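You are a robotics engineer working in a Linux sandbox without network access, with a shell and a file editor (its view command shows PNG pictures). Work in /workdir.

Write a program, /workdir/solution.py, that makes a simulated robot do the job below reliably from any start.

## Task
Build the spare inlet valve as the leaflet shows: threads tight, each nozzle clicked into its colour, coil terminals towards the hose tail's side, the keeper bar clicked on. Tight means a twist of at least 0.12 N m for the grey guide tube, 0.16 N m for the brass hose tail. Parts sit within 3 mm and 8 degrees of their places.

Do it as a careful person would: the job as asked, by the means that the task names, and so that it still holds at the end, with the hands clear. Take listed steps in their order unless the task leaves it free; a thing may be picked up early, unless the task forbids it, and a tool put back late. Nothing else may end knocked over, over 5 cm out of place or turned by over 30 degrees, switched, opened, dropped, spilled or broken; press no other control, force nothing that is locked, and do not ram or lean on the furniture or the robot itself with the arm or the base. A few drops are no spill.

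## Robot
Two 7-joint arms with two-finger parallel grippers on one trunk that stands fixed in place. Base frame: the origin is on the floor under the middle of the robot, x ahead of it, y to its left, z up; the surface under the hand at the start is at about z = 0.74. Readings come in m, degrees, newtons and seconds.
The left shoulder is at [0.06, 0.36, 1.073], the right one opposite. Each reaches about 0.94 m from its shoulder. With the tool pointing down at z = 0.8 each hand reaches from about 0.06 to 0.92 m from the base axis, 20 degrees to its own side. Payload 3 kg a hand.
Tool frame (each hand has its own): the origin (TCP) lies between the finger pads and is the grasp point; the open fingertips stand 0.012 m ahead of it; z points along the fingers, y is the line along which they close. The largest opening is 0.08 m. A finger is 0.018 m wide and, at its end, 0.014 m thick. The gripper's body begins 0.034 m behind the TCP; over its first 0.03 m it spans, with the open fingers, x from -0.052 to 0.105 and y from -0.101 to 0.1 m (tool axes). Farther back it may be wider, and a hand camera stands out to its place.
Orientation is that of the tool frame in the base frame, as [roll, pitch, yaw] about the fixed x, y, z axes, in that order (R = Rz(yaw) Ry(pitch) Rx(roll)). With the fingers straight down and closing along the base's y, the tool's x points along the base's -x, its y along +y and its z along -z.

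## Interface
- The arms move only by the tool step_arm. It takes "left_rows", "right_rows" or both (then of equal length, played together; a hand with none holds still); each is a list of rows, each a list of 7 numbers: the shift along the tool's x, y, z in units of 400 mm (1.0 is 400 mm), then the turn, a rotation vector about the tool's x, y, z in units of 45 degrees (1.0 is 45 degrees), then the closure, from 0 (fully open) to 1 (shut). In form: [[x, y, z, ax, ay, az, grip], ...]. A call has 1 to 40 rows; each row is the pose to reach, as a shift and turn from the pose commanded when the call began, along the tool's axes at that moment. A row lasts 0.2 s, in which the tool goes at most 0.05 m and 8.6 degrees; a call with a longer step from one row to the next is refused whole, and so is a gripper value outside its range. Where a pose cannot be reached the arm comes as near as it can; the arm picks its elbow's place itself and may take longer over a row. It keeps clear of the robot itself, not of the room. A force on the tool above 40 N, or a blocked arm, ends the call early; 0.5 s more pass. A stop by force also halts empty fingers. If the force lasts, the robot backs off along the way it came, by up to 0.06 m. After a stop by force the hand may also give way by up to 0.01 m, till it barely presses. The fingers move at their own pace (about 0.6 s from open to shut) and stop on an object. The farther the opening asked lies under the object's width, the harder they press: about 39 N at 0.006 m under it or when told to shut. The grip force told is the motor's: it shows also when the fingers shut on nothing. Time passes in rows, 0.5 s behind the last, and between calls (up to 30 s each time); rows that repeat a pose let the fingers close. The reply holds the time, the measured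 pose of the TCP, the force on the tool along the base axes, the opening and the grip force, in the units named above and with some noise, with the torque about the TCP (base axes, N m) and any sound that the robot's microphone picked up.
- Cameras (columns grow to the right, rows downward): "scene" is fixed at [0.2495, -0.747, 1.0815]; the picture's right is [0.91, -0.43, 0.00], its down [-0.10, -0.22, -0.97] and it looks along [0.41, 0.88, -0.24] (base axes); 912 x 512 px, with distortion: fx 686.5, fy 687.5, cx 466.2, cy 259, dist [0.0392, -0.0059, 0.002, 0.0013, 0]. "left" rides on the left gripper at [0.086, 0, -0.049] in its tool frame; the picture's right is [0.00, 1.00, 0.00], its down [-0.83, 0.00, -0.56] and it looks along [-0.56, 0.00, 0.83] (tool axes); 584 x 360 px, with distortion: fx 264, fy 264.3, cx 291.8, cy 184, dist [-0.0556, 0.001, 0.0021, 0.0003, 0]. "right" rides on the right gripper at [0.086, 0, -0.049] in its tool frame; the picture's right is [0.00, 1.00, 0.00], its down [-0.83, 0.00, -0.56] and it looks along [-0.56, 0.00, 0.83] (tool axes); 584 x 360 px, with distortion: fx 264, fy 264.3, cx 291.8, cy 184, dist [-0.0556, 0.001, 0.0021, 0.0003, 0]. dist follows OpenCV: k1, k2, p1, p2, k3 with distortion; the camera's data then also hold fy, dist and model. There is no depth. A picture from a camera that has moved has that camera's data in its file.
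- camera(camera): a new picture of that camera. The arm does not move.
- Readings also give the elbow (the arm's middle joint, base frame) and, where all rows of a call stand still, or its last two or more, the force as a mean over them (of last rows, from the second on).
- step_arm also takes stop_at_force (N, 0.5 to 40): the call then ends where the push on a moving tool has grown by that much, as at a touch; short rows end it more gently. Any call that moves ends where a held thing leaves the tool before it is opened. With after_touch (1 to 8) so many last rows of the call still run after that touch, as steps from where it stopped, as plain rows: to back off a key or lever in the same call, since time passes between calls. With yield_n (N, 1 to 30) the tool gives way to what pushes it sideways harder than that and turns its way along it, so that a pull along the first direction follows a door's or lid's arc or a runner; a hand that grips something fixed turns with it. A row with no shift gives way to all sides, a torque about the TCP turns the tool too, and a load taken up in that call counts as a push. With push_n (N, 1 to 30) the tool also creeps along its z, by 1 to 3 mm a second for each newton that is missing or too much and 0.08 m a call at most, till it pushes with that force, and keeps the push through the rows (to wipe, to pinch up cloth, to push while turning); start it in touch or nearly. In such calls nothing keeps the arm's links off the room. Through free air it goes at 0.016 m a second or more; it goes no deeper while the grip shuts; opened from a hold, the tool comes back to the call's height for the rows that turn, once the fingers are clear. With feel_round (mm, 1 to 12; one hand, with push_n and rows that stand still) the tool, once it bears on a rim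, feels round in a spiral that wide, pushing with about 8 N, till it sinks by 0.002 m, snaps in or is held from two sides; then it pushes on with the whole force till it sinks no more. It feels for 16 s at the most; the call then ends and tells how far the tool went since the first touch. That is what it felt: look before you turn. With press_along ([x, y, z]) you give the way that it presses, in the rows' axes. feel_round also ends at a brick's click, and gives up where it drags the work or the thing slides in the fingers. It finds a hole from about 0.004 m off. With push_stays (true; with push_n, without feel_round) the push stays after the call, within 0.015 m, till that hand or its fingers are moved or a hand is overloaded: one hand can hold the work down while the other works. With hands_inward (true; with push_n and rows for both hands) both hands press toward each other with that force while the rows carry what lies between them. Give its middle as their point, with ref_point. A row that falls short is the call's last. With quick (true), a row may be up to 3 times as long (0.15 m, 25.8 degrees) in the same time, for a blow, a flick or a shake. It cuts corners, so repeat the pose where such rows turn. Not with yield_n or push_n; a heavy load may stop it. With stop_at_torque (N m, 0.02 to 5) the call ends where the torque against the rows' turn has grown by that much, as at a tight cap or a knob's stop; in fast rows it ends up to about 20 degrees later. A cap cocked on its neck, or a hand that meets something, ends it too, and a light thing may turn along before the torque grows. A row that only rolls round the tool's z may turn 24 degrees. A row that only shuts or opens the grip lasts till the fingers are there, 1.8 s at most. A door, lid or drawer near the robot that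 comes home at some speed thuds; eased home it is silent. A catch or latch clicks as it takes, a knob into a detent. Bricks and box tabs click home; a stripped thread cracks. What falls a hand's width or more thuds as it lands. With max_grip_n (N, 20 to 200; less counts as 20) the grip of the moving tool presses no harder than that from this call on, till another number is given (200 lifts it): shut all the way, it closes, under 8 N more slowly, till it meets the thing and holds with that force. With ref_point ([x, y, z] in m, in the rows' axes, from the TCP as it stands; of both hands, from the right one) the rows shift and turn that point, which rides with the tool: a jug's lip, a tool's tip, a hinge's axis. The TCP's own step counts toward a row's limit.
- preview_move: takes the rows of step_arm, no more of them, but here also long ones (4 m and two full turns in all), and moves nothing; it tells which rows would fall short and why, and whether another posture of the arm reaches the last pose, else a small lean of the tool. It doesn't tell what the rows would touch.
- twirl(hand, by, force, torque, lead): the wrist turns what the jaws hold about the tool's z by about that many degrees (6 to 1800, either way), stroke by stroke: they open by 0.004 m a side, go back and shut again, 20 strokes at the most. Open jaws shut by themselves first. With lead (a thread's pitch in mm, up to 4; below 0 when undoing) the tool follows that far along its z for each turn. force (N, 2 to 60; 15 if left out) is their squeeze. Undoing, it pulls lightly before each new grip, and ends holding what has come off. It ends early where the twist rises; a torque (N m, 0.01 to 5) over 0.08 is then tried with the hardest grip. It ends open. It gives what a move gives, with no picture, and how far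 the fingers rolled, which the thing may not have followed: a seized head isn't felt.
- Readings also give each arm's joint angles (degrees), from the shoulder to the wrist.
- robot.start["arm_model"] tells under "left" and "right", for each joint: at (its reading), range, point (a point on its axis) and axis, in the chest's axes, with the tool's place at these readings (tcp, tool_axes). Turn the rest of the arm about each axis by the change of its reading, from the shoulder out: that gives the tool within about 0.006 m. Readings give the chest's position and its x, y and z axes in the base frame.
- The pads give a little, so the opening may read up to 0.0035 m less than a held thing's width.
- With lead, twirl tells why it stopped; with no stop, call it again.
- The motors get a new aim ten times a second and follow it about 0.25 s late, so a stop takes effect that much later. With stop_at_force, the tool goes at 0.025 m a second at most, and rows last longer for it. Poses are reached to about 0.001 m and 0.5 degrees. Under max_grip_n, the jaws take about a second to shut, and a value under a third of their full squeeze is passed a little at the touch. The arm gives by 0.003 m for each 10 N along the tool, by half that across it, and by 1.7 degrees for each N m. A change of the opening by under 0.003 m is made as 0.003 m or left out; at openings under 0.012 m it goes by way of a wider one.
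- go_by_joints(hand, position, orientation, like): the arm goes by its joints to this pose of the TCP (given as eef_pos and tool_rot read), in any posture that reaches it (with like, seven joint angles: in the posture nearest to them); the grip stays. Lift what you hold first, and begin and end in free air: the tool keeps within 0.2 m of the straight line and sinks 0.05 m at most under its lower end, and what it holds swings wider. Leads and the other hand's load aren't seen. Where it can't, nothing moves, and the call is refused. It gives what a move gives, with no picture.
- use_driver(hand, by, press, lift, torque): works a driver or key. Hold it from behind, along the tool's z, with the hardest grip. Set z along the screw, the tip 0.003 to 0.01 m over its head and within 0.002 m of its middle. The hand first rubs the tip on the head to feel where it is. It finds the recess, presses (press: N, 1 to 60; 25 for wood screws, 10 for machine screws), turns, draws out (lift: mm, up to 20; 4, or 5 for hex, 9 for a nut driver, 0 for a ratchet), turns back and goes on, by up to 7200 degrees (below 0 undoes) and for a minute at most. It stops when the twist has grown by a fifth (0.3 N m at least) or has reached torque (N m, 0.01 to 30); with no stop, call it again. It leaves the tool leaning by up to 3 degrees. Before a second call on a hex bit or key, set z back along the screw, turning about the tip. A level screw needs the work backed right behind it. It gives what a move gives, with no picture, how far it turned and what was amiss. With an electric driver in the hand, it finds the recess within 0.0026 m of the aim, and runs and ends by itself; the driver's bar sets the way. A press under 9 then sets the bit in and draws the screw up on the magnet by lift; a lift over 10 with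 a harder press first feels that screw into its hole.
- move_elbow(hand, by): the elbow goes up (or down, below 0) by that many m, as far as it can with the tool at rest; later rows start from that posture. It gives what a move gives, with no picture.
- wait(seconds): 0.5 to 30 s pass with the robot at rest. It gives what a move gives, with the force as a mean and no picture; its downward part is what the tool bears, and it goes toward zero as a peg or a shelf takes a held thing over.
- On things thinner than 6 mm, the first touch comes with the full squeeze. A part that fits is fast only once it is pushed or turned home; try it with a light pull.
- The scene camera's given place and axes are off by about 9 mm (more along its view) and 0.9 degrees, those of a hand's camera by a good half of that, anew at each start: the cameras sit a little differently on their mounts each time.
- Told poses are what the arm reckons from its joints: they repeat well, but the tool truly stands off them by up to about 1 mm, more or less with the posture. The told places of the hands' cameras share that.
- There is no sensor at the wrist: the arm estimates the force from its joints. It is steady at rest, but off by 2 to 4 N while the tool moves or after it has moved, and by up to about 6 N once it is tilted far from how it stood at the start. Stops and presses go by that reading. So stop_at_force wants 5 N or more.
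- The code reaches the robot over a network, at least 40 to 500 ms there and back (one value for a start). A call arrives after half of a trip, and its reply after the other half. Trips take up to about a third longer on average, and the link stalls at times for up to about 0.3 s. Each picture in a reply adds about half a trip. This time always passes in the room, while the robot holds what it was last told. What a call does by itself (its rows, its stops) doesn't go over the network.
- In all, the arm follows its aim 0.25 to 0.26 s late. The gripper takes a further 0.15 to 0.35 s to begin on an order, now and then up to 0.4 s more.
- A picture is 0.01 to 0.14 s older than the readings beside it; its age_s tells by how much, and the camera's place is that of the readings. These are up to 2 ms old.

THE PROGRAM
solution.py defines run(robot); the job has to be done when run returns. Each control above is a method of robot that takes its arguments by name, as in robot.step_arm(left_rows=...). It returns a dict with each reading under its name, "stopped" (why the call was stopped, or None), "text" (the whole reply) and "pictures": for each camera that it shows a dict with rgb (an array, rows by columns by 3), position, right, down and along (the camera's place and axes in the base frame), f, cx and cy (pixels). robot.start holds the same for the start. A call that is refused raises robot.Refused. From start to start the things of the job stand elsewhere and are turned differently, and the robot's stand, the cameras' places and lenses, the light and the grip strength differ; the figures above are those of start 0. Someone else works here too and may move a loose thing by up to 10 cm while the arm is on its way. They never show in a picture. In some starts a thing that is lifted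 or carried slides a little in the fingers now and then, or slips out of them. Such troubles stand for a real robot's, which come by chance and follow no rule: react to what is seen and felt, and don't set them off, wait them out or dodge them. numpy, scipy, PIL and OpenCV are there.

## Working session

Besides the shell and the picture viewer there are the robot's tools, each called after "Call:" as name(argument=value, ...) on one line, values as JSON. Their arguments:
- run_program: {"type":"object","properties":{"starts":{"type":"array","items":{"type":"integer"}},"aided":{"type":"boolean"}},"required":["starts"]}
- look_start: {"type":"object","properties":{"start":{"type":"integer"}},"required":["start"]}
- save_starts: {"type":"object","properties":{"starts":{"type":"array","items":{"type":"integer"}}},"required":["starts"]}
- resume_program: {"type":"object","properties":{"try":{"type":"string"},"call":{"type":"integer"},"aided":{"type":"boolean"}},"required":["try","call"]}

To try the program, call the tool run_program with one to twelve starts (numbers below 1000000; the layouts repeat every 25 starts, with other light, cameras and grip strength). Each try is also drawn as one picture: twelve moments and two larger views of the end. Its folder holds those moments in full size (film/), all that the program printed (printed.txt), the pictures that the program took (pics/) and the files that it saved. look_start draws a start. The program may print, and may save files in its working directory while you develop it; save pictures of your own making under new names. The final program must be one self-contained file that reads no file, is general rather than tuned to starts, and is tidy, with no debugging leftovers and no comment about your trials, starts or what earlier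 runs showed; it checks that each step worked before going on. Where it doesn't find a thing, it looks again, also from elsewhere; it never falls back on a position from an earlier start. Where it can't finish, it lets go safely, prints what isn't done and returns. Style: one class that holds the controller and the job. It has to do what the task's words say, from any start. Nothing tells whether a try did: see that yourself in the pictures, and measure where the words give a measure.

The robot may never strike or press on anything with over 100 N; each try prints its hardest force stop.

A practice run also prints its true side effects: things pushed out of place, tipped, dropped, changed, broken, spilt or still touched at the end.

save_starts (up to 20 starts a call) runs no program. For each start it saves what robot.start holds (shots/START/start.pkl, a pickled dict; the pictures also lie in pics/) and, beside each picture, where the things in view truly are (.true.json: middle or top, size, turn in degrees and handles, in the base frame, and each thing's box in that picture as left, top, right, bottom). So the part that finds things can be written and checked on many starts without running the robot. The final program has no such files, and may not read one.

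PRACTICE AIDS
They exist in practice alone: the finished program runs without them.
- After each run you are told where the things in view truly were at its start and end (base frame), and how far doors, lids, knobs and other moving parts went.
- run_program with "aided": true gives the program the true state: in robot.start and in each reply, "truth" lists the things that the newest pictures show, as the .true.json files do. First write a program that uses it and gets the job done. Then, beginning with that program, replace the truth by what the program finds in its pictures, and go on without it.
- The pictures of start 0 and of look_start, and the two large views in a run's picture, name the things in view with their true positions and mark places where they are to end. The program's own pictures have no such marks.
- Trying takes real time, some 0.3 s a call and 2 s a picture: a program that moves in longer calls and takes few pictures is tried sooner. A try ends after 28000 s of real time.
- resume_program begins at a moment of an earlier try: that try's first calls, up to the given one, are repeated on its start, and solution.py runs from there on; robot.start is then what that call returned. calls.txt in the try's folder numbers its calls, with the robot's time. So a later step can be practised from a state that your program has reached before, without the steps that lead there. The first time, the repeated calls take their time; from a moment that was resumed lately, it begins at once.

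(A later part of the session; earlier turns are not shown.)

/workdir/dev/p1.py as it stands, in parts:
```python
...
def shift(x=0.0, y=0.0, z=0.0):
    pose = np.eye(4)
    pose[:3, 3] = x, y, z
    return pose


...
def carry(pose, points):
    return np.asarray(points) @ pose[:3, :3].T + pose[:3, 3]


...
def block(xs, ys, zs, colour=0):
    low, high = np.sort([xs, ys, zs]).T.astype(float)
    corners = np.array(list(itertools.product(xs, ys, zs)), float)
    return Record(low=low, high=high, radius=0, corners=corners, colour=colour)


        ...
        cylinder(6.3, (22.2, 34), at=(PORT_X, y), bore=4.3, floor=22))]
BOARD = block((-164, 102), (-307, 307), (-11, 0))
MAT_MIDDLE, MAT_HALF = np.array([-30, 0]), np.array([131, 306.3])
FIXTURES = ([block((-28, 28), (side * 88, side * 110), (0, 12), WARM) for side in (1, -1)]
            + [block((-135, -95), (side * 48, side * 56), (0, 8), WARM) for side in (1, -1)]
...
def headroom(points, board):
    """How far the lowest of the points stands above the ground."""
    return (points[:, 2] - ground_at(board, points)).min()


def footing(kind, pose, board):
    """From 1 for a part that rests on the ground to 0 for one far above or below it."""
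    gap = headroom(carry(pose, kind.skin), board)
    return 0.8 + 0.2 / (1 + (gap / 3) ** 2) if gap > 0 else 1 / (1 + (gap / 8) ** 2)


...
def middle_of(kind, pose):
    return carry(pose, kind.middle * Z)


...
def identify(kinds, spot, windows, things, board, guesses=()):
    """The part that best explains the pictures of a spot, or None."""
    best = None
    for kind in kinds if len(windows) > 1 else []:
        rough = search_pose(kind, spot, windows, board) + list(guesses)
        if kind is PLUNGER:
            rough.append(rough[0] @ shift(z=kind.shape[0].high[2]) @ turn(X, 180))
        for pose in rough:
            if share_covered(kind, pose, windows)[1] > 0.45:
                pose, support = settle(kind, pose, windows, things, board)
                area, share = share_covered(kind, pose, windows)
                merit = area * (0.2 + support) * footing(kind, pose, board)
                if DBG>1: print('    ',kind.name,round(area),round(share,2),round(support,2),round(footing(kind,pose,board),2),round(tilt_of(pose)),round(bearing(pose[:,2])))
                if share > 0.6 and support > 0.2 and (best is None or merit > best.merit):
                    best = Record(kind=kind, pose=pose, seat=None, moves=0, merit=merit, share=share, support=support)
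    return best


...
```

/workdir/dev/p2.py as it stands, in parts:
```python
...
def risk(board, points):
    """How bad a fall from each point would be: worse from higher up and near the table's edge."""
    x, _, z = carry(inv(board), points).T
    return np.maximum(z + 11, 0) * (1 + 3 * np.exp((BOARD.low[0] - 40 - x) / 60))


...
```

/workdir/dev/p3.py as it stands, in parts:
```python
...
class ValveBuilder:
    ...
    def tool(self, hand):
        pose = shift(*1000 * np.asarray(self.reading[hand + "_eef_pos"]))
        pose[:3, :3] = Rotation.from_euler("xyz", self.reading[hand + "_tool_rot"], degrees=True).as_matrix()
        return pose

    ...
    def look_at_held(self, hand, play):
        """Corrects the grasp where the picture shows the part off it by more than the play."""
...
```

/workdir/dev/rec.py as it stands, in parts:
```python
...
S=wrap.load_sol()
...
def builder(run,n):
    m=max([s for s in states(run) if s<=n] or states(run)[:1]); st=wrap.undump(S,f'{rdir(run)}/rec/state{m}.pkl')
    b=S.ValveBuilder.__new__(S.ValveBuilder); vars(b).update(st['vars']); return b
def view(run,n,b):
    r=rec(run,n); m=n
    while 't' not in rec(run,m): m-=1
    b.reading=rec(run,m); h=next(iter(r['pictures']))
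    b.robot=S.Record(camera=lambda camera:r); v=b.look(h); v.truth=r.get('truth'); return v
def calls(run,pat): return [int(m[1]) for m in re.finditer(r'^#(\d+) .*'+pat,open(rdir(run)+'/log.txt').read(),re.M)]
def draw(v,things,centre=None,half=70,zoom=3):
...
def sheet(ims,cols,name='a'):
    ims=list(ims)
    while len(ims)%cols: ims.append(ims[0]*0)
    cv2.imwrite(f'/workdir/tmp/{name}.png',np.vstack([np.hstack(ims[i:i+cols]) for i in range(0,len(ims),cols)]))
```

```bash
cd /workdir; cat dev/wrap.py dev/build.py dev/rec.py dev/t_det.py dev/t_all.py dev/t_plan.py dev/lg.sh dev/rv.py; cat dev/data.py
```

```text
"dev wrapper: logs calls, records replies, pickles states. cfg.json: {state: path, stop: n transfers, until: step index}"
import sys, os, json, pickle, time, builtins, traceback, io, shutil
sys.path.insert(0,'/workdir/dev')
import numpy as np, cv2
cv2.setNumThreads(1)
np.set_printoptions(precision=2,suppress=True,linewidth=200)
def load_sol(path='/workdir/dev/sol.py'):
    import types
    S=types.ModuleType('sol'); sys.modules['sol']=S
    exec(compile(open(path).read(),path,'exec'),S.__dict__); return S
def consts(S):
    c={k.name:k for k in S.KINDS}; c.update({'s'+k.name:k.shape for k in S.KINDS}); c.update(BODY=S.BODY,LEAFLET=S.LEAFLET); return c
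def dump(S,obj,path):
    ids={id(v):k for k,v in consts(S).items()}
    with open(path,'wb') as f:
        p=pickle.Pickler(f); p.persistent_id=lambda o: ids.get(id(o)); p.dump(obj)
def undump(S,path):
    u=pickle.Unpickler(open(path,'rb')); u.persistent_load=consts(S).__getitem__; return u.load()
SK=('robot','advance','survey','mishap')
class Halt(BaseException): pass
SKIP=('stops so far','stopped in','left_','right_','chest','t:','left joints','right joints')
class Proxy:
    def __init__(s,robot,n,log):
        s.robot,s.start,s.n,s.log,s.Refused=robot,robot.start,n,log,robot.Refused; s.truth=robot.start.get('truth'); s.t=0
        os.makedirs('rec',exist_ok=True); pickle.dump(dict(robot.start),open('rec/start.pkl','wb'))
    def __getattr__(s,name):
        def call(**kw):
            who='>'.join([f.name for f in traceback.extract_stack() if f.filename.endswith('sol.py') and f.name not in('play','build','advance','run','<listcomp>')][-3:])
            try: r=getattr(s.robot,name)(**kw)
            except Exception as e:
                s.log(f'REFUSED {name} {who} {e}'); raise
            s.n+=1; s.truth=r.get('truth') or s.truth; s.t=r.get('t',s.t)
            pickle.dump((name,kw,dict(r)),open(f'rec/{s.n}.pkl','wb'))
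            if name=='camera': s.log(f'#{s.n} {who} cam {kw["camera"]}'); return r
            hs=[h for h in('left','right') if h+'_rows' in kw or kw.get('hand')==h]
            o={k:v for k,v in kw.items() if not k.endswith('_rows') and k not in('hand','press_along')}
            f=lambda v,m=1,d=1:','.join(f'{x*m:.{d}f}' for x in v)
            t=f'#{s.n} t{r["t"]:.0f} {who}'+''.join(f' {h[0].upper()}[{len(kw.get(h+"_rows",[]))}] {f(r[h+"_eef_pos"],1000)} F{f(r[h+"_contact_force"],1,0)} Tz{r[h+"_torque"][2]:.2f} w{r[h+"_gripper_width"]*1000:.1f}/{r[h+"_finger_force"]:.0f}' for h in hs)
            ex=[l for l in r['text'].split('\n') if l and not l.startswith(SKIP)]
            s.log(t+(f' {o}' if o else '')+(f' STOP {r["stopped"]}' if r['stopped'] else '')+(f' {ex}' if ex else ''))
            return r
        return call
def run(robot):
    cfg=json.load(open('/workdir/dev/cfg.json'))
    open('sol.py','w').write(''.join(open(f'/workdir/dev/p{k}.py').read() for k in (1,2,3)))
    S=load_sol(os.path.abspath('sol.py')); S.DBG=1
    fh=open('log.txt','w')
    def log(*a):
        builtins.print(*[round(float(x),2) if isinstance(x,(float,np.floating)) else x for x in a],file=fh,flush=True)
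    S.print=log
    st=undump(S,cfg['state']) if cfg.get('state') and robot.start['t']>0 else None
    px=Proxy(robot,st['n'] if st else 0,log)
    if st:
        b=S.ValveBuilder.__new__(S.ValveBuilder); vars(b).update(st['vars']); b.robot=px
        if cfg.get('patch'): exec(cfg['patch'],dict(S=S,b=b,np=np))
    else: b=S.ValveBuilder(px)
    adv=b.advance; count=[0]; t0=time.time()
    def advance(*a,**k):
        dump(S,dict(n=px.n,vars={k:v for k,v in vars(b).items() if k not in SK}),f'rec/state{px.n}.pkl')
        if count[0]>=cfg.get('stop',999) or a[0][0].kind.name==cfg.get('until'): raise Halt
        count[0]+=1; log(f'=== advance {a[0][0].kind.name} state{px.n} real {time.time()-t0:.0f} cpu {time.process_time():.0f}')
        return adv(*a,**k)
    b.advance=advance; nm=[0]
    def mishap():
        nm[0]+=1; dump(S,dict(n=px.n,vars={k:v for k,v in vars(b).items() if k not in SK}),f'rec/state{px.n}.pkl'); log(f'MISHAP at {px.n}')
        if nm[0]>=cfg.get('mishaps',5): raise Halt
    b.mishap=mishap
    if cfg.get('order') and not st:
        sv=b.survey
        def survey(): sv(); b.steps=[b.steps[k] for k in cfg['order']]
        b.survey=survey
    try:
        if cfg.get('probe'): exec(open(cfg['probe']).read(),dict(S=S,b=b,np=np,log=log,print=log,px=px))
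        else: b.build()
    except Halt: log('halt')
    except Exception: log(traceback.format_exc()); print(traceback.format_exc()[-300:])
    log('end',px.n,px.t,time.time()-t0); import resource; print('mishaps',nm[0],'done',sum(s.done for q in b.steps for s in q),'real',round(time.time()-t0),'MB',resource.getrusage(0).ru_maxrss//1024)
open('/workdir/dev/sol.py','w').write(''.join(open(f'/workdir/dev/p{k}.py').read() for k in (1,2,3)))
import sys,glob,pickle,re,os,time
sys.path.insert(0,'/workdir/dev')
import build, wrap, numpy as np, cv2
S=wrap.load_sol()
def rdir(run): return glob.glob(f'/workdir/runs/{run}*' if '_' not in run else f'/workdir/runs/{run}')[0]
def rec(run,n): return pickle.load(open(f'{rdir(run)}/rec/{n}.pkl','rb'))[2]
def states(run): return sorted(int(re.search(r'state(\d+)',f)[1]) for f in glob.glob(rdir(run)+'/rec/state*'))
def builder(run,n):
    m=max([s for s in states(run) if s<=n] or states(run)[:1]); st=wrap.undump(S,f'{rdir(run)}/rec/state{m}.pkl')
    b=S.ValveBuilder.__new__(S.ValveBuilder); vars(b).update(st['vars']); return b
def view(run,n,b):
    r=rec(run,n); m=n
    while 't' not in rec(run,m): m-=1
    b.reading=rec(run,m); h=next(iter(r['pictures']))
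    b.robot=S.Record(camera=lambda camera:r); v=b.look(h); v.truth=r.get('truth'); return v
def calls(run,pat): return [int(m[1]) for m in re.finditer(r'^#(\d+) .*'+pat,open(rdir(run)+'/log.txt').read(),re.M)]
def draw(v,things,centre=None,half=70,zoom=3):
    im=np.clip(v.rgb*220/v.white.max(),0,255).astype(np.uint8)[...,::-1]; im=cv2.resize(im,None,fx=zoom,fy=zoom,interpolation=cv2.INTER_CUBIC)
    for k,(shape,pose) in enumerate(things):
        e=S.carry(S.inv(pose),S.eye_of(v)[:3,3]); p,_=S.outline(shape,e); p=p[~S.screened(shape,e,p)]
        for x,y in (S.project(v,S.carry(pose,p))+.5)*zoom-.5:
            if abs(x)+abs(y)<1e5: cv2.circle(im,(int(x),int(y)),1,[(0,0,255),(0,255,0),(0,255,255),(255,0,255)][k%4],-1)
    if centre is not None:
        c=S.project(v,centre)*zoom; im=cv2.getRectSubPix(im,(2*half*zoom,2*half*zoom),tuple(map(float,c)))
    return im
def sheet(ims,cols,name='a'):
    ims=list(ims)
    while len(ims)%cols: ims.append(ims[0]*0)
    cv2.imwrite(f'/workdir/tmp/{name}.png',np.vstack([np.hstack(ims[i:i+cols]) for i in range(0,len(ims),cols)]))
from data import *
import p1 as S
np.set_printoptions(precision=1,suppress=True,linewidth=200)
C=pickle.load(open('/workdir/dev/cals.pkl','rb')); ims=[]
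ks=[int(a) for a in sys.argv[1:] if a[0]!="v"] or STARTS; S.DBG=("v" in sys.argv)+2*("vv" in sys.argv)
H={'strainer':14,'plunger':13.5,'guide tube':28,'coil':15}
for k in ks:
    V,M,told,T=load(S,k)
    for h in M: M[h][:]=C[k][h][0]
    B=C[k]['left'][2]; t0=time.time()
    L=S.find_leaflet(V,B); t1=time.time()
    things=[(S.BODY,B),(S.FIXTURES,B),(S.LEAFLET,L)]
    P=S.find_parts(V,things,B,S.KINDS)
    msg=[];used=set()
    for t in T:
        c=np.array(t['centre'])*1e3
        cand=[(S.norm(S.carry(p.pose,[6.75*(p.kind is S.COIL),0,H.get(p.kind.name,10)])-c),i) for i,p in enumerate(P) if all(w in t['name'] for w in p.kind.name.split())]
        d,i=min(cand or [(999,0)])
        if d>10: msg.append(f"MISSING {t['name']} {c}"); continue
        p=P[i]; dt=S.tilt_of(p.pose)-t['tilt']; dy=S.wrapped(S.bearing(p.pose[:,0])-t['yaw']-90) if p.kind is S.COIL and t['tilt']==0 else 0
        if d>1.8 or abs(dt)>5 or abs(dy)>4: msg.append(f"{p.kind.name} d{d:.1f} tilt {t['tilt']}{dt:+.0f} yaw{dy:+.0f}")
    n=[sum(p.kind is q for p in P) for q in S.KINDS]
    print(k,'%.1f %.1fs'%(t1-t0,time.time()-t1),n,'OK' if n==[1,4,4,1,1,4,1,1,1,1] else 'BAD','min share %.2f sup %.2f'%(min(p.share for p in P),min(p.support for p in P)),msg)
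    ims=[draw(S,V[i],things+[(p.kind.shape,p.pose) for p in P],2,[(S.fingers(80),V[i].tool)])[::-1,::-1] for i in (2,3,4,5)]
mont(ims,2,'/workdir/tmp/a.png',.8)
from data import *
import p1 as S
C=pickle.load(open('/workdir/dev/cals.pkl','rb'))
for k in [int(a) for a in sys.argv[1:]]:
    V,M,told,T=load(S,k)
    for h in M: M[h][:]=C[k][h][0]
    B=C[k]['left'][2]
    L=S.find_leaflet(V,B)
    P=S.find_parts(V,[(S.BODY,B),(S.FIXTURES,B),(S.LEAFLET,L)],B,S.KINDS)
    pickle.dump((B,L,[(p.kind.name,p.pose) for p in P]),open(f'/workdir/tmp/lay{k}.pkl','wb'))
import build
from data import *
import sol as S
np.set_printoptions(precision=1,suppress=True,linewidth=200)
K={q.name:q for q in S.KINDS}
class R: start=pickle.load(open('/workdir/shots/3/start.pkl','rb'))
def desc(r):
    if np.isinf(r.cost): return 'NONE'
    def g(h):
        T=h.grasp; return f"{h.hand[0]} pitch {S.slant(T):.0f} w{h.width:.0f}+{h.slack}"+(' rough %.0f'%S.angle(T[:3,1],S.Z))*h.rough
    pk=r.hold.giver or r.hold
    T=pk.part.pose@pk.grasp
    return f"{r.cost:.1f} {g(pk)} lean {S.slant(T):.0f}"+(' > '+g(r.hold) if r.hold.giver else '')+(' seat' if r.seat else ' ASIDE')
if __name__=='__main__':
  for k in [int(a) for a in sys.argv[1:]] or STARTS:
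    B,L,P=pickle.load(open(f'/workdir/tmp/lay{k}.pkl','rb'))
    b=S.ValveBuilder(R); b.body,b.leaflet=B,L; b.parts=[S.Record(kind=K[n],pose=T,seat=None,moves=0) for n,T in P]
    for p in b.parts:
        if p.kind in S.NOZZLES and abs(S.tilt_of(p.pose)-90)<16: m=S.middle_of(p.kind,p.pose); p.pose=S.shift(*m)@S.turn(S.Z,S.bearing(p.pose[:3,2]))@S.turn(S.Y,90)@S.shift(z=-12)
        g=S.headroom(S.carry(p.pose,p.kind.skin),B)
        if g<2.5: p.pose=S.shift(z=-g)@p.pose
    seats_of=S.seats_of; ROW=S.ROW
    b.steps=[seats_of([S.STRAINER], 52, [0], 43, 22, 22), seats_of([S.TAIL], 52, [0], 57, 29, 24),seats_of([S.PLUNGER] * 4, 0, ROW, 43, 28.5, 28.5), seats_of([S.TUBE] * 4, 0, ROW, 63, 29, 25),seats_of(S.NOZZLES, -40, ROW, 42, 28, 25.5),seats_of([S.COIL] * 4, 0, ROW, 88, 40, 40), seats_of([S.BAR], 0, [0], 88, 74, 70)]
    t0=time.time(); print('layout',k,B[:2,3])
    for st in b.steps:
        for seat in st:
            for _ in range(3):
                c=[(b.route(p,seat),p) for p in b.parts if not p.seat and p.kind is seat.kind]
                if not c: break
                r,p=min(c,key=lambda c:c[0].cost); d=desc(r); r=r if np.isfinite(r.cost) else None
                ex=''
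                if r and r.seat:
                    old=p.pose; p.pose=r.pose
                    if p.kind in (S.TUBE,S.TAIL):
                        run=min((b.strokes(h,p) for h in S.SIDE),key=lambda r:r.cost); ex=f'stroke {run.angle} pitch {S.slant(run.grasp):.0f}'
                    p.pose=old
                if r is None or r.cost>8 or not r.seat or ex and '180 pitch 0' not in ex or len(sys.argv)==2: print('  ',p.kind.name,p.pose[:2,3].round(),'tilt %.0f'%S.tilt_of(p.pose),d,ex)
                if r is None: pickle.dump(([q is p for q in b.parts].index(True),[(q.kind.name,q.pose) for q in b.parts],seat.x,seat.y,seat.home),open(f'/workdir/tmp/none{k}_{p.kind.name[:3]}.pkl','wb')); b.parts.remove(p) if False else None; p.pose=b.seat_poses(seat)[0]; p.seat=seat; break
                p.pose=r.pose; p.seat=r.seat; p.moves+=1
                if r.seat: break
    print('  time %.0f'%(time.time()-t0))
#!/bin/bash
# lg.sh RUN [pattern] : non-call lines of the log (plus calls that match pattern)
f=$(ls -d /workdir/runs/$1*|head -1)/log.txt
grep -E "^[^#0-9]${2:+|$2}" $f | sed -E "s/stopped in row [0-9]+ \((left|right) hand\): //g; s/the force on the tool changed[^[]*/force /; s/; the commanded pose is now the measured one//g; s/, 'force .*//; s/\['force .*//" | cut -c1-${W:-190}
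"rv.py RUN scale crop(x0,y0,x1,y1|-) cols n1 n2 ... -> tmp/a.png"
import sys,pickle,glob,cv2,numpy as np
run=glob.glob(f'/workdir/runs/{sys.argv[1]}*')[0]; sc=float(sys.argv[2]); cols=int(sys.argv[4]); ims=[]
for n in sys.argv[5:]:
    r=pickle.load(open(f'{run}/rec/{n}.pkl','rb'))[2]; im=np.array(next(iter(r['pictures'].values()))['rgb'])[...,::-1]
    if sys.argv[3]!='-': x0,y0,x1,y1=map(int,sys.argv[3].split(',')); im=im[y0:y1,x0:x1]
    im=cv2.resize(np.ascontiguousarray(im),None,fx=sc,fy=sc,interpolation=cv2.INTER_CUBIC); cv2.putText(im,n,(3,14),0,.5,(0,255,255),1); ims.append(im)
while len(ims)%cols: ims.append(ims[0]*0)
cv2.imwrite('/workdir/tmp/a.png',np.vstack([np.hstack(ims[i:i+cols]) for i in range(0,len(ims),cols)]))
import sys,glob,pickle,time; sys.path[:0]=['/workdir/dev','/workdir/tmp']
from mont import mont
import numpy as np,cv2
STARTS=[0,1,27,3,4,5,6,7,8,9,10,11]
def load(S,k):
    raw=[pickle.load(open(f,'rb')) for f in sorted(glob.glob(f'/workdir/runs/008_start{k}/v*.pkl'))]
    V=[];M={};W={};told={};T={}
    for p in raw:
        h=p['hand']; tool=S.shift(*p['tcp']*1e3); tool[:3,:3]=p['R']; cam=S.camera_pose(p); rgb,lens=S.straightened(p)
        if h not in M: M[h]=S.inv(tool)@cam; told[h]=M[h].copy(); W[h]=S.table_colour(rgb)
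        tool[:3,:3]=cam[:3,:3]@told[h][:3,:3].T
        V.append(S.Record(hand=h,tool=tool,mount=M[h],lens=lens,rgb=rgb,smooth=cv2.GaussianBlur(rgb,(0,0),.5),bits=S.colour_bits(rgb,W[h]),opening=p['w']*1e3,white=W[h]))
        for t in p['truth']: T[(t['name'],tuple(t['centre']))]=t
    return V,M,told,list(T.values())
def draw(S,v,things,z=2,screens=()):
    im=cv2.resize(np.uint8(np.clip(255*(np.maximum(v.rgb[...,::-1],0)/v.white[::-1]*.85)**.8,0,255)),None,fx=z,fy=z,interpolation=cv2.INTER_CUBIC)
    for sh,P in things:
        pts=S.edge_terms(v,sh,P,screens,2)[0]
        for a in (S.project(v,pts)*z+(z-1)/2).round().astype(int): im[a[1]:a[1]+1+(z>1),a[0]:a[0]+1+(z>1)]=(255,0,255)
    return im
def dims(S,items,names,reach=2):
    "items: (view,shape,pose,screens); names: per-solid group name -> prints corrections"
    rows={};off=[];W=[];n=0
    for v,sh,P,scr in items:
        pts,pl,o,w=S.edge_terms(v,sh,P,scr,reach); q=S.carry(S.inv(P),pts); pl=pl@P[:3,:3]
        def add(key,m,d):
            if m.any(): rows.setdefault(key,[]).append((n+np.nonzero(m)[0],(pl[m]*(d[m] if d.ndim>1 else d)).sum(1)))
        for s,nm in zip(sh,names):
            if nm is None: continue
            ins=((q>s.low-1e-4)&(q<s.high+1e-4)).all(1)
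            if s.radius:
                d=np.c_[q[:,:2]-s.at,0*q[:,0]]; r=S.norm(d,axis=1); d/=r[:,None]+1e-9
                a=ins&(abs(r-s.radius)<1e-4); b=ins&(abs(r-s.bore)<1e-4)
                add((nm,'r',s.radius),a,d); add((nm,'bore',s.bore),b,d)
                add((nm,'z0',s.low[2]),(a|b)&(abs(q[:,2]-s.low[2])<1e-4),S.Z); add((nm,'z1',s.high[2]),(a|b)&(abs(q[:,2]-s.high[2])<1e-4),S.Z)
            else:
                for k in range(3):
                    for e in (s.low,s.high):
                        if k==1: add((nm,'|y|',round(abs(e[k])-(v.opening/2 if nm=='pad' else 0),1)),ins&(abs(q[:,k]-e[k])<1e-4),np.eye(3)[k]*np.sign(e[k]))
                        else: add((nm,'xyz'[k],e[k]),ins&(abs(q[:,k]-e[k])<1e-4),np.eye(3)[k])
        off.append(o);W.append(w);n+=len(o)
    off=np.concatenate(off);W=np.concatenate(W);J=np.zeros((n,len(rows)))
    for c,l in enumerate(rows.values()):
        for i,x in l: J[i,c]+=x
    d=np.linalg.solve(J.T@(J*W[:,None])+np.eye(len(rows)),J.T@(W*off))
    print('  '.join(f'{k[0]}.{k[1]} {k[2]:.1f}{x:+.2f}(q{W[J[:,c]!=0].mean():.2f})' for c,(k,x) in enumerate(zip(rows,d))))
def showbits(S,v):
    im=np.full(v.bits.shape+(3,),255,np.uint8)
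    for b,c in [(S.PALE,(225,225,225)),(S.MAT,(60,70,40)),(S.STEEL,(120,120,120)),(S.GREY,(255,150,200)),(S.BLUE,(255,0,0)),(S.GREEN,(0,220,0)),(S.YELLOW,(0,230,230)),(S.ORANGE,(0,140,255)),(S.BRICK,(40,40,130)),(S.RED,(0,0,255))]: im[v.bits&b>0]=c
    return im[::-1,::-1]
def crops(S,windows,spot,things=(),r=45,out=200):
    a=[];b=[]
    for v,clear in windows:
        c=S.project(v,spot); d=S.norm(S.eye_of(v)[:3,3]-spot); z=out/(2*r*264/d)
        A=np.array([[z,0,out/2-z*c[0]],[0,z,out/2-z*c[1]]])
        im=cv2.warpAffine(np.uint8(np.clip(255*(np.maximum(v.rgb[...,::-1],0)/v.white[::-1]*.85)**.8,0,255)),A,(out,out),flags=cv2.INTER_CUBIC)
        m=np.ascontiguousarray(showbits(S,v)[::-1,::-1]); m[clear==0]//=3; m=cv2.warpAffine(m,A,(out,out),flags=cv2.INTER_NEAREST)
        for sh,P in things:
            for q in (S.project(v,S.edge_terms(v,sh,P,[],2)[0])@A[:,:2].T+A[:,2]).round().astype(int):
                if (q>=0).all(): im[q[1]:q[1]+2,q[0]:q[0]+2]=(255,0,255)
        a.append(im);b.append(m)
    return a,b
```

```bash
cd /workdir/dev; echo '{}' > cfg.json; sed -i 's/P=S.find_parts(V,things,B,S.KINDS)/P=S.find_parts(V,things,B)/; s/things=\[(S.BODY,B),(S.FIXTURES,B),(S.LEAFLET,L)\]/things=[(S.BODY,B),(S.LEAFLET,L)]+[([s],B) for s in S.FIXTURES]/' t_det.py; sed -i 's/\[(S.BODY,B),(S.FIXTURES,B),(S.LEAFLET,L)\],B,S.KINDS)/[(S.BODY,B),(S.LEAFLET,L)]+[([s],B) for s in S.FIXTURES],B)/' t_all.py; python3 build.py; python3 -c "import sol"; (OMP_NUM_THREADS=1 timeout 550 python3 t_det.py 0 1 27 3 4 5 > ../tmp/d1.txt 2>&1 & OMP_NUM_THREADS=1 timeout 550 python3 t_det.py 6 7 8 9 10 11 > ../tmp/d2.txt 2>&1; wait); cat ../tmp/d1.txt ../tmp/d2.txt
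```

```text
0 0.3 24.6s [1, 4, 4, 1, 1, 4, 1, 1, 1, 1] OK min share 0.81 sup 0.37 ['green nozzle d0.8 tilt 90-19 yaw+0']
1 0.3 20.8s [1, 4, 4, 1, 1, 4, 1, 1, 1, 1] OK min share 0.63 sup 0.32 ['coil d2.1 tilt 0+0 yaw-2', 'green nozzle d1.5 tilt 90-12 yaw+0']
27 0.3 22.8s [1, 4, 4, 1, 1, 4, 1, 1, 1, 1] OK min share 0.79 sup 0.36 []
3 0.3 21.0s [1, 4, 4, 1, 1, 4, 1, 1, 1, 1] OK min share 0.82 sup 0.42 ['guide tube d2.5 tilt 119+0 yaw+0', 'green nozzle d1.2 tilt 90+5 yaw+0', 'guide tube d1.9 tilt 90+0 yaw+0']
4 0.3 21.4s [2, 4, 4, 1, 1, 4, 1, 1, 1, 1] BAD min share 0.72 sup 0.27 []
5 0.3 21.5s [1, 4, 4, 1, 1, 4, 1, 1, 1, 1] OK min share 0.72 sup 0.44 []
6 0.3 23.5s [1, 4, 4, 1, 1, 4, 1, 1, 1, 1] OK min share 0.77 sup 0.32 ['coil d0.6 tilt 0+0 yaw+7', 'red nozzle d0.7 tilt 90-5 yaw+0']
7 0.3 19.9s [1, 4, 4, 1, 1, 4, 1, 1, 1, 1] OK min share 0.73 sup 0.38 []
8 0.3 19.8s [1, 4, 4, 1, 1, 4, 1, 1, 1, 1] OK min share 0.79 sup 0.40 ['coil d2.0 tilt 90-0 yaw+0']
9 0.3 21.3s [1, 4, 4, 1, 1, 4, 1, 1, 1, 1] OK min share 0.78 sup 0.38 []
10 0.3 20.8s [1, 4, 4, 1, 1, 4, 1, 1, 1, 1] OK min share 0.79 sup 0.30 ['plunger d2.1 tilt 106+2 yaw+0', 'guide tube d2.3 tilt 105-1 yaw+0', 'guide tube d2.0 tilt 105-2 yaw+0']
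11 0.3 21.8s [1, 4, 4, 1, 1, 4, 1, 1, 1, 1] OK min share 0.73 sup 0.35 ['guide tube d1.8 tilt 105-3 yaw+0']
```

```bash
cd /workdir/dev; OMP_NUM_THREADS=1 python3 t_det.py 4 v | tail -50
```

```text
leaflet 75.19409
64 6.35 [599. 240. 767.] ('guide tube', '0.83 0.47')
64 6.15 [599. 198. 766.] ('guide tube', '0.92 0.52')
64 5.5 [538. 196. 763.] ('guide tube', '0.91 0.51')
64 5.14 [544. -94. 762.] ('keeper bar', '0.78 0.60')
64 4.37 [751. 310. 761.] ('guide tube', '0.72 0.51')
64 1.24 [441. 154. 792.] None
64 0.58 [453. 138. 796.] None
64 0.14 [439. 169. 787.] ('keeper bar', '0.91 0.27')
64 0.12 [700. -49. 753.] None
32 6.38 [ 626. -276.  766.] ('coil', '0.94 0.53')
32 6.34 [ 740. -198.  768.] ('coil', '0.97 0.40')
32 6.2 [ 758. -274.  767.] ('coil', '0.94 0.60')
32 5.66 [ 516. -200.  764.] ('coil', '0.95 0.45')
32 1.2 [ 622. -363.  749.] ('blue nozzle', '0.96 0.60')
8 4.53 [545. 290. 758.] ('hose tail', '0.81 0.41')
8 1.92 [ 713. -309.  760.] ('yellow nozzle', '0.94 0.55')
4 1.73 [501.  99. 763.] ('strainer', '0.85 0.38')
2 1.75 [759.  34. 754.] ('plunger', '0.92 0.56')
2 1.72 [654. 126. 754.] ('plunger', '0.93 0.44')
2 1.68 [466.   9. 752.] ('plunger', '0.92 0.50')
2 1.62 [721. 131. 754.] ('plunger', '0.90 0.53')
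1 1.91 [ 737. -375.  753.] ('red nozzle', '0.95 0.63')
16 1.5 [ 581. -370.  751.] ('green nozzle', '0.94 0.60')
4 0.3 20.8s [2, 4, 4, 1, 1, 4, 1, 1, 1, 1] BAD min share 0.72 sup 0.27 []
```

View /workdir/tmp/a.png

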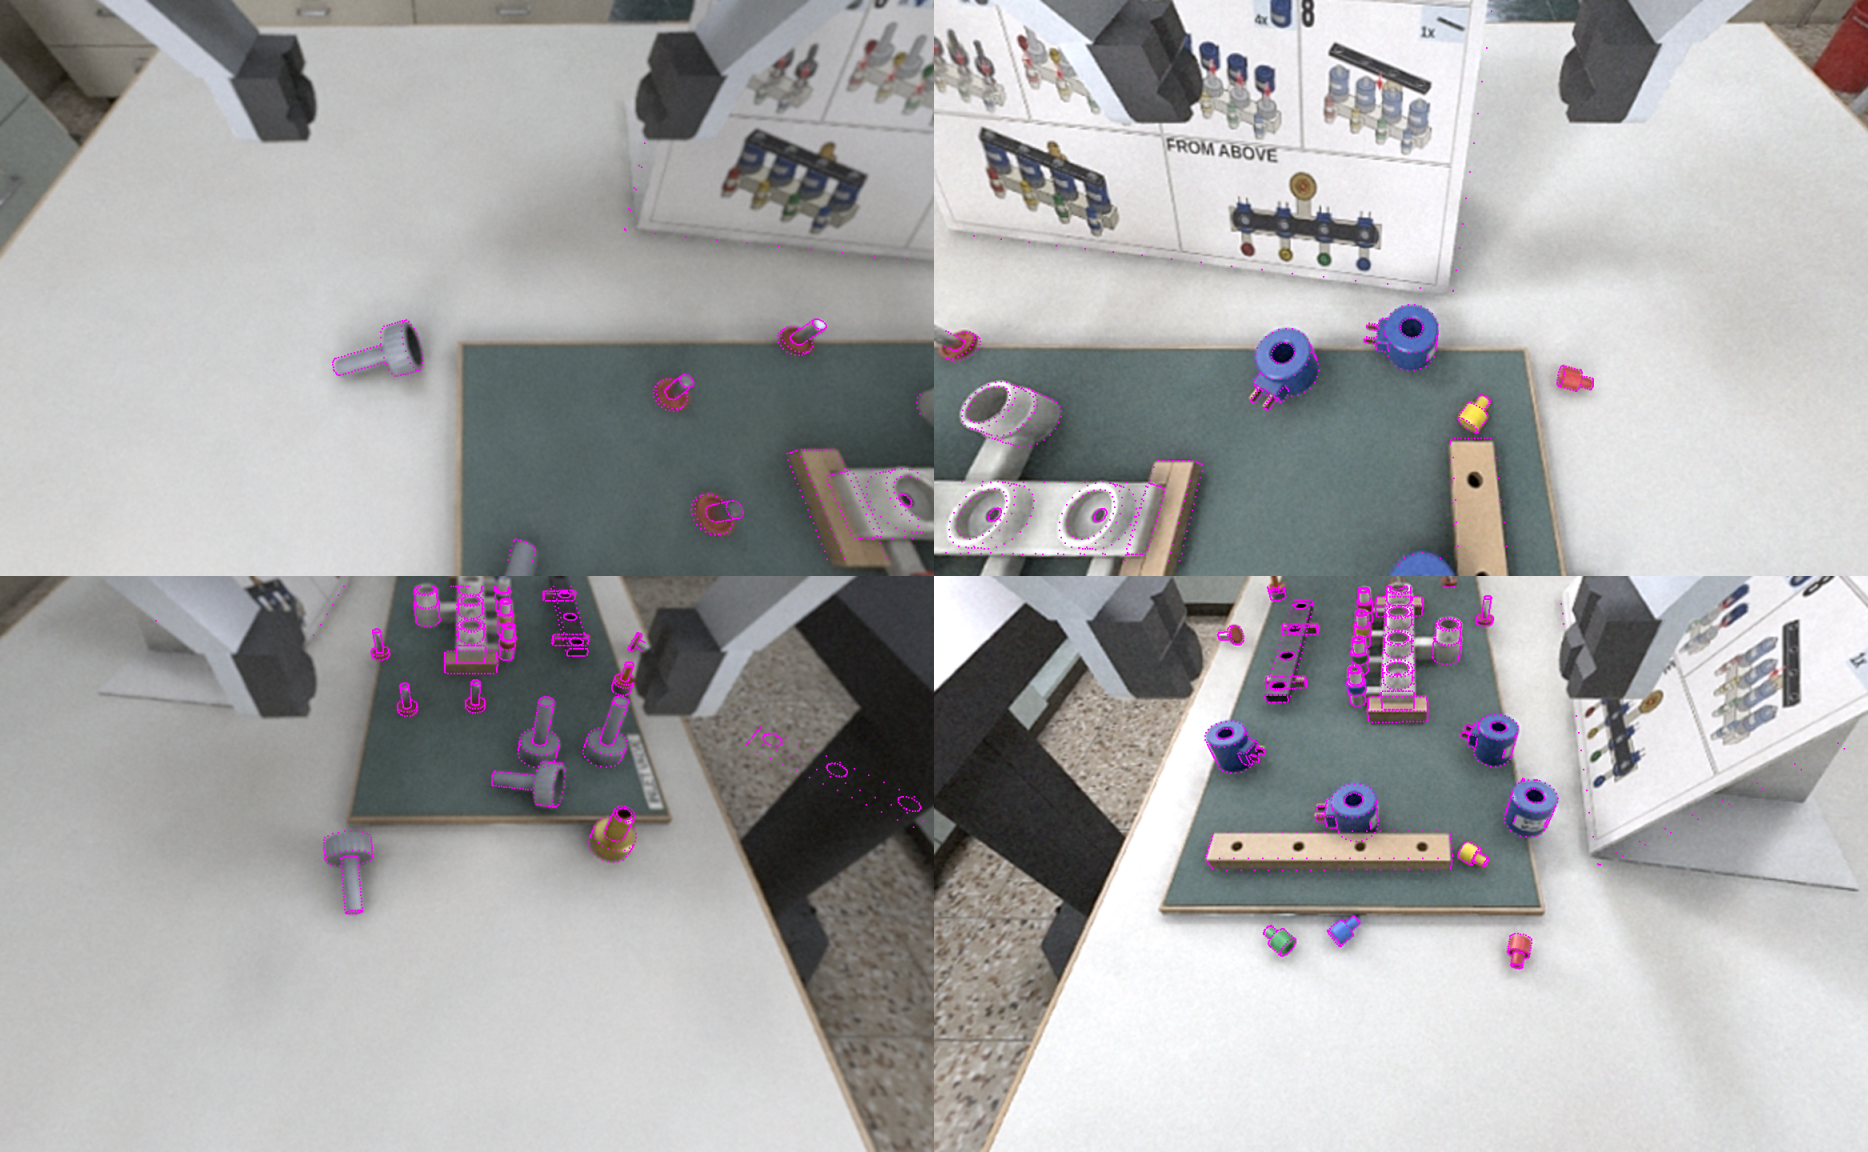

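```bash
cd /workdir/dev; python3 - <<'E'
import re
s=open('p1.py').read()
s=s.replace('''    gap = headroom(carry(pose, kind.skin), board)
    return 0.8 + 0.2''','''    if carry(inv(board), middle_of(kind, pose))[0] < TABLE_EDGE:
        return 0
    gap = headroom(carry(pose, kind.skin), board)
    return 0.8 + 0.2''')
s=s.replace('''BOARD = block((-164, 102), (-307, 307), (-11, 0))
''','''BOARD = block((-164, 102), (-307, 307), (-11, 0))
TABLE_EDGE = -212
''')
s=s.replace("if share > 0.6 and support > 0.2 and (best is None or merit > best.merit):","if share > 0.6 and support > 0.2 and merit > (best.merit if best else 0):")
open('p1.py','w').write(s)
s=open('p2.py').read()
s=s.replace("np.exp((BOARD.low[0] - 40 - x) / 60)","np.exp((TABLE_EDGE - x) / 60)")
open('p2.py','w').write(s)
E
OMP_NUM_THREADS=1 python3 t_det.py 4; grep -nE "cam " ../runs/012_start0/log.txt | awk '{print $1,$2,$4}' | sed 's/^[0-9]*://' | tr '\n' ';' | cut -c1-4000
```

```text
4 0.3 19.7s [1, 4, 4, 1, 1, 4, 1, 1, 1, 1] OK min share 0.72 sup 0.38 []
#2 survey>sweep>look left;#3 survey>sweep>look right;#5 survey>sweep>look left;#6 survey>sweep>look right;#8 survey>sweep>look left;#9 survey>sweep>look right;#11 survey>sweep>look left;#12 survey>sweep>look right;#15 survey>look right;#17 survey>look right;#19 survey>look right;#22 survey>look left;#24 survey>look left;#26 survey>look left;#28 inspect>look left;#30 inspect>look left;#35 insert>look left;#39 inspect>look left;#41 inspect>look left;#47 insert>look left;#89 inspect>look right;#91 inspect>look right;#98 hand_over>look left;#100 hand_over>look left;#108 insert>look left;#115 inspect>look right;#117 inspect>look right;#124 hand_over>look left;#126 hand_over>look left;#134 insert>look left;#140 inspect>look right;#142 inspect>look right;#149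 hand_over>look left;#151 hand_over>look left;#159 insert>look left;#165 inspect>look left;#167 inspect>look left;#178 inspect>look left;#180 inspect>look left;#188 hand_over>look right;#190 hand_over>look right;#199 insert>look right;#206 inspect>look left;#208 inspect>look left;#213 insert>look left;#217 inspect>look left;#219 inspect>look left;#224 insert>look left;#228 inspect>look left;#230 inspect>look left;#235 insert>look left;#241 inspect>look left;#243 inspect>look left;#248 insert>look left;#252 inspect>look left;#254 inspect>look left;#259 insert>look left;#300 inspect>look left;#302 inspect>look left;#307 insert>look left;#348 inspect>look left;#350 inspect>look left;#355 insert>look left;#398 inspect>look left;#400 inspect>look left;#408 hand_over>look right;#410 hand_over>look right;#418 insert>look right;#463 inspect>look left;#465 inspect>look left;#471 insert>look left;#475 inspect>look left;#477 inspect>look left;#482 insert>look left;#486 inspect>look left;#488 inspect>look left;#493 insert>look left;#498 inspect>look right;#500 inspect>look right;
```

```bash
cd /workdir/dev; cat > t_held.py <<'E'
from rec import *
S.DBG=1; run='012'; ims=[]
for n in calls(run,'insert>look'):
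    b=builder(run,n); b.misses=[]; v=view(run,n,b); h=v.hand
    st=next(s for s in b.steps if not all(q.done for q in s))
    seat=min(st,key=lambda q:S.norm(S.carry(b.body,[q.x,q.y,0])[:2]-v.tool[:2,3]))
    pose=b.body@S.shift(seat.x,seat.y,seat.entry)
    part=S.Record(kind=seat.kind,pose=pose,seat=None)
    g=S.inv(pose)@v.tool
    b.held[h]=S.Record(part=part,grasp=g)
    print(n,seat.kind.name,g[:3,3].round(1),end=' ')
    t0=time.time()
    try: b.look_at_held(h,0)
    except RuntimeError as e: print(e)
    P=v.tool@S.inv(b.held[h].grasp)
    ims.append(draw(v,[(seat.kind.shape,P)],S.middle_of(seat.kind,P),55,2))
sheet(ims,7)
E
OMP_NUM_THREADS=1 python3 t_held.py
```

```text
35 strainer [-0.4 -0.2 30.2] in hand [-0.15 -0.39 -0.48 -0.11 -2.07 -0.  ] 0.9673487157161516 0.31591550766593357
47 hose tail [-0.1 -0.1 36. ] in hand [ 0.18 -0.05 -0.11  0.01  2.39 -0.  ] 0.9517437145174371 0.2413532909859409
108 yellow nozzle [ 0.6  0.8 22.1] in hand [ 0.04  0.13 -0.72  0.05  0.77 -0.  ] 0.9702260613857747 0.28246313946713497
134 red nozzle [-0.2 -0.2 22.3] in hand [-0.44 -0.07 -0.57 -0.   -0.99 -0.  ] 0.9738659697591936 0.337409327869015
159 green nozzle [-0.2  0.2 22.6] in hand [ 0.07 -0.02 -2.62 -0.01 -0.36  0.  ] 0.9045612749587837 0.353608916320071
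199 blue nozzle [-0.2  0.8 22.6] in hand [-0.12  0.19  0.2   0.05 -0.01 -0.  ] 0.9575925925925926 0.3139413891257191
213 plunger [-0.5  0.4 26.8] in hand [ 0.05  0.1  -0.47  0.01 -0.37  0.  ] 0.9907300115874855 0.3373195091255709
224 plunger [-0.3  0.8 26.5] in hand [ 0.04  0.27  0.32  0.05 -0.45  0.  ] 0.9832026875699889 0.32840714150980443
235 plunger [ 0.2  0.1 27.5] in hand [-0.01  0.13 -1.41  0.01 -0.46  0.  ] 0.9808342728297632 0.336715592332233
248 plunger [ 0.5 -0.  27.1] in hand [-0.28  0.23 -0.94  0.   -0.61  0.  ] 0.9790794979079498 0.31524609363915806
259 guide tube [-0.5 -0.3 48.5] in hand [ 1.02 -0.07 -0.77 -0.22  0.29  0.  ] 0.8982035928143712 0.18549903358070724
307 guide tube [-0.1 -0.  48.3] in hand [ 0.59  0.01 -1.45  0.02 -2.84  0.  ] 0.8752963489805595 0.2254172650274938
355 guide tube [-0.3  0.6 49.8] in hand [ 0.88 -0.11  0.32  0.02 -1.63  0.  ] 0.8943125839677564 0.18824376220678854
418 guide tube [ 0.  -0.4 48.1] in hand [ 0.66 -0.06  0.87 -0.2  -1.1  -0.  ] 0.9420498084291188 0.25815363261026414
471 coil [ 1.  -0.1 30.6] in hand [ 0.06 -0.19 -0.66 -0.17 -0.14 -0.06] 0.8775409023301933 0.5078443748079724
482 coil [-0.  -0.1 30.9] in hand [ 0.03 -0.14 -0.53 -0.01 -0.73  0.  ] 0.8785286569717707 0.2699236951620751
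493 coil [ 0.   0.1 31. ] in hand [ 0.46  0.05 -1.44  0.01 -1.8   0.17] 0.906029106029106 0.4064020220387754
```

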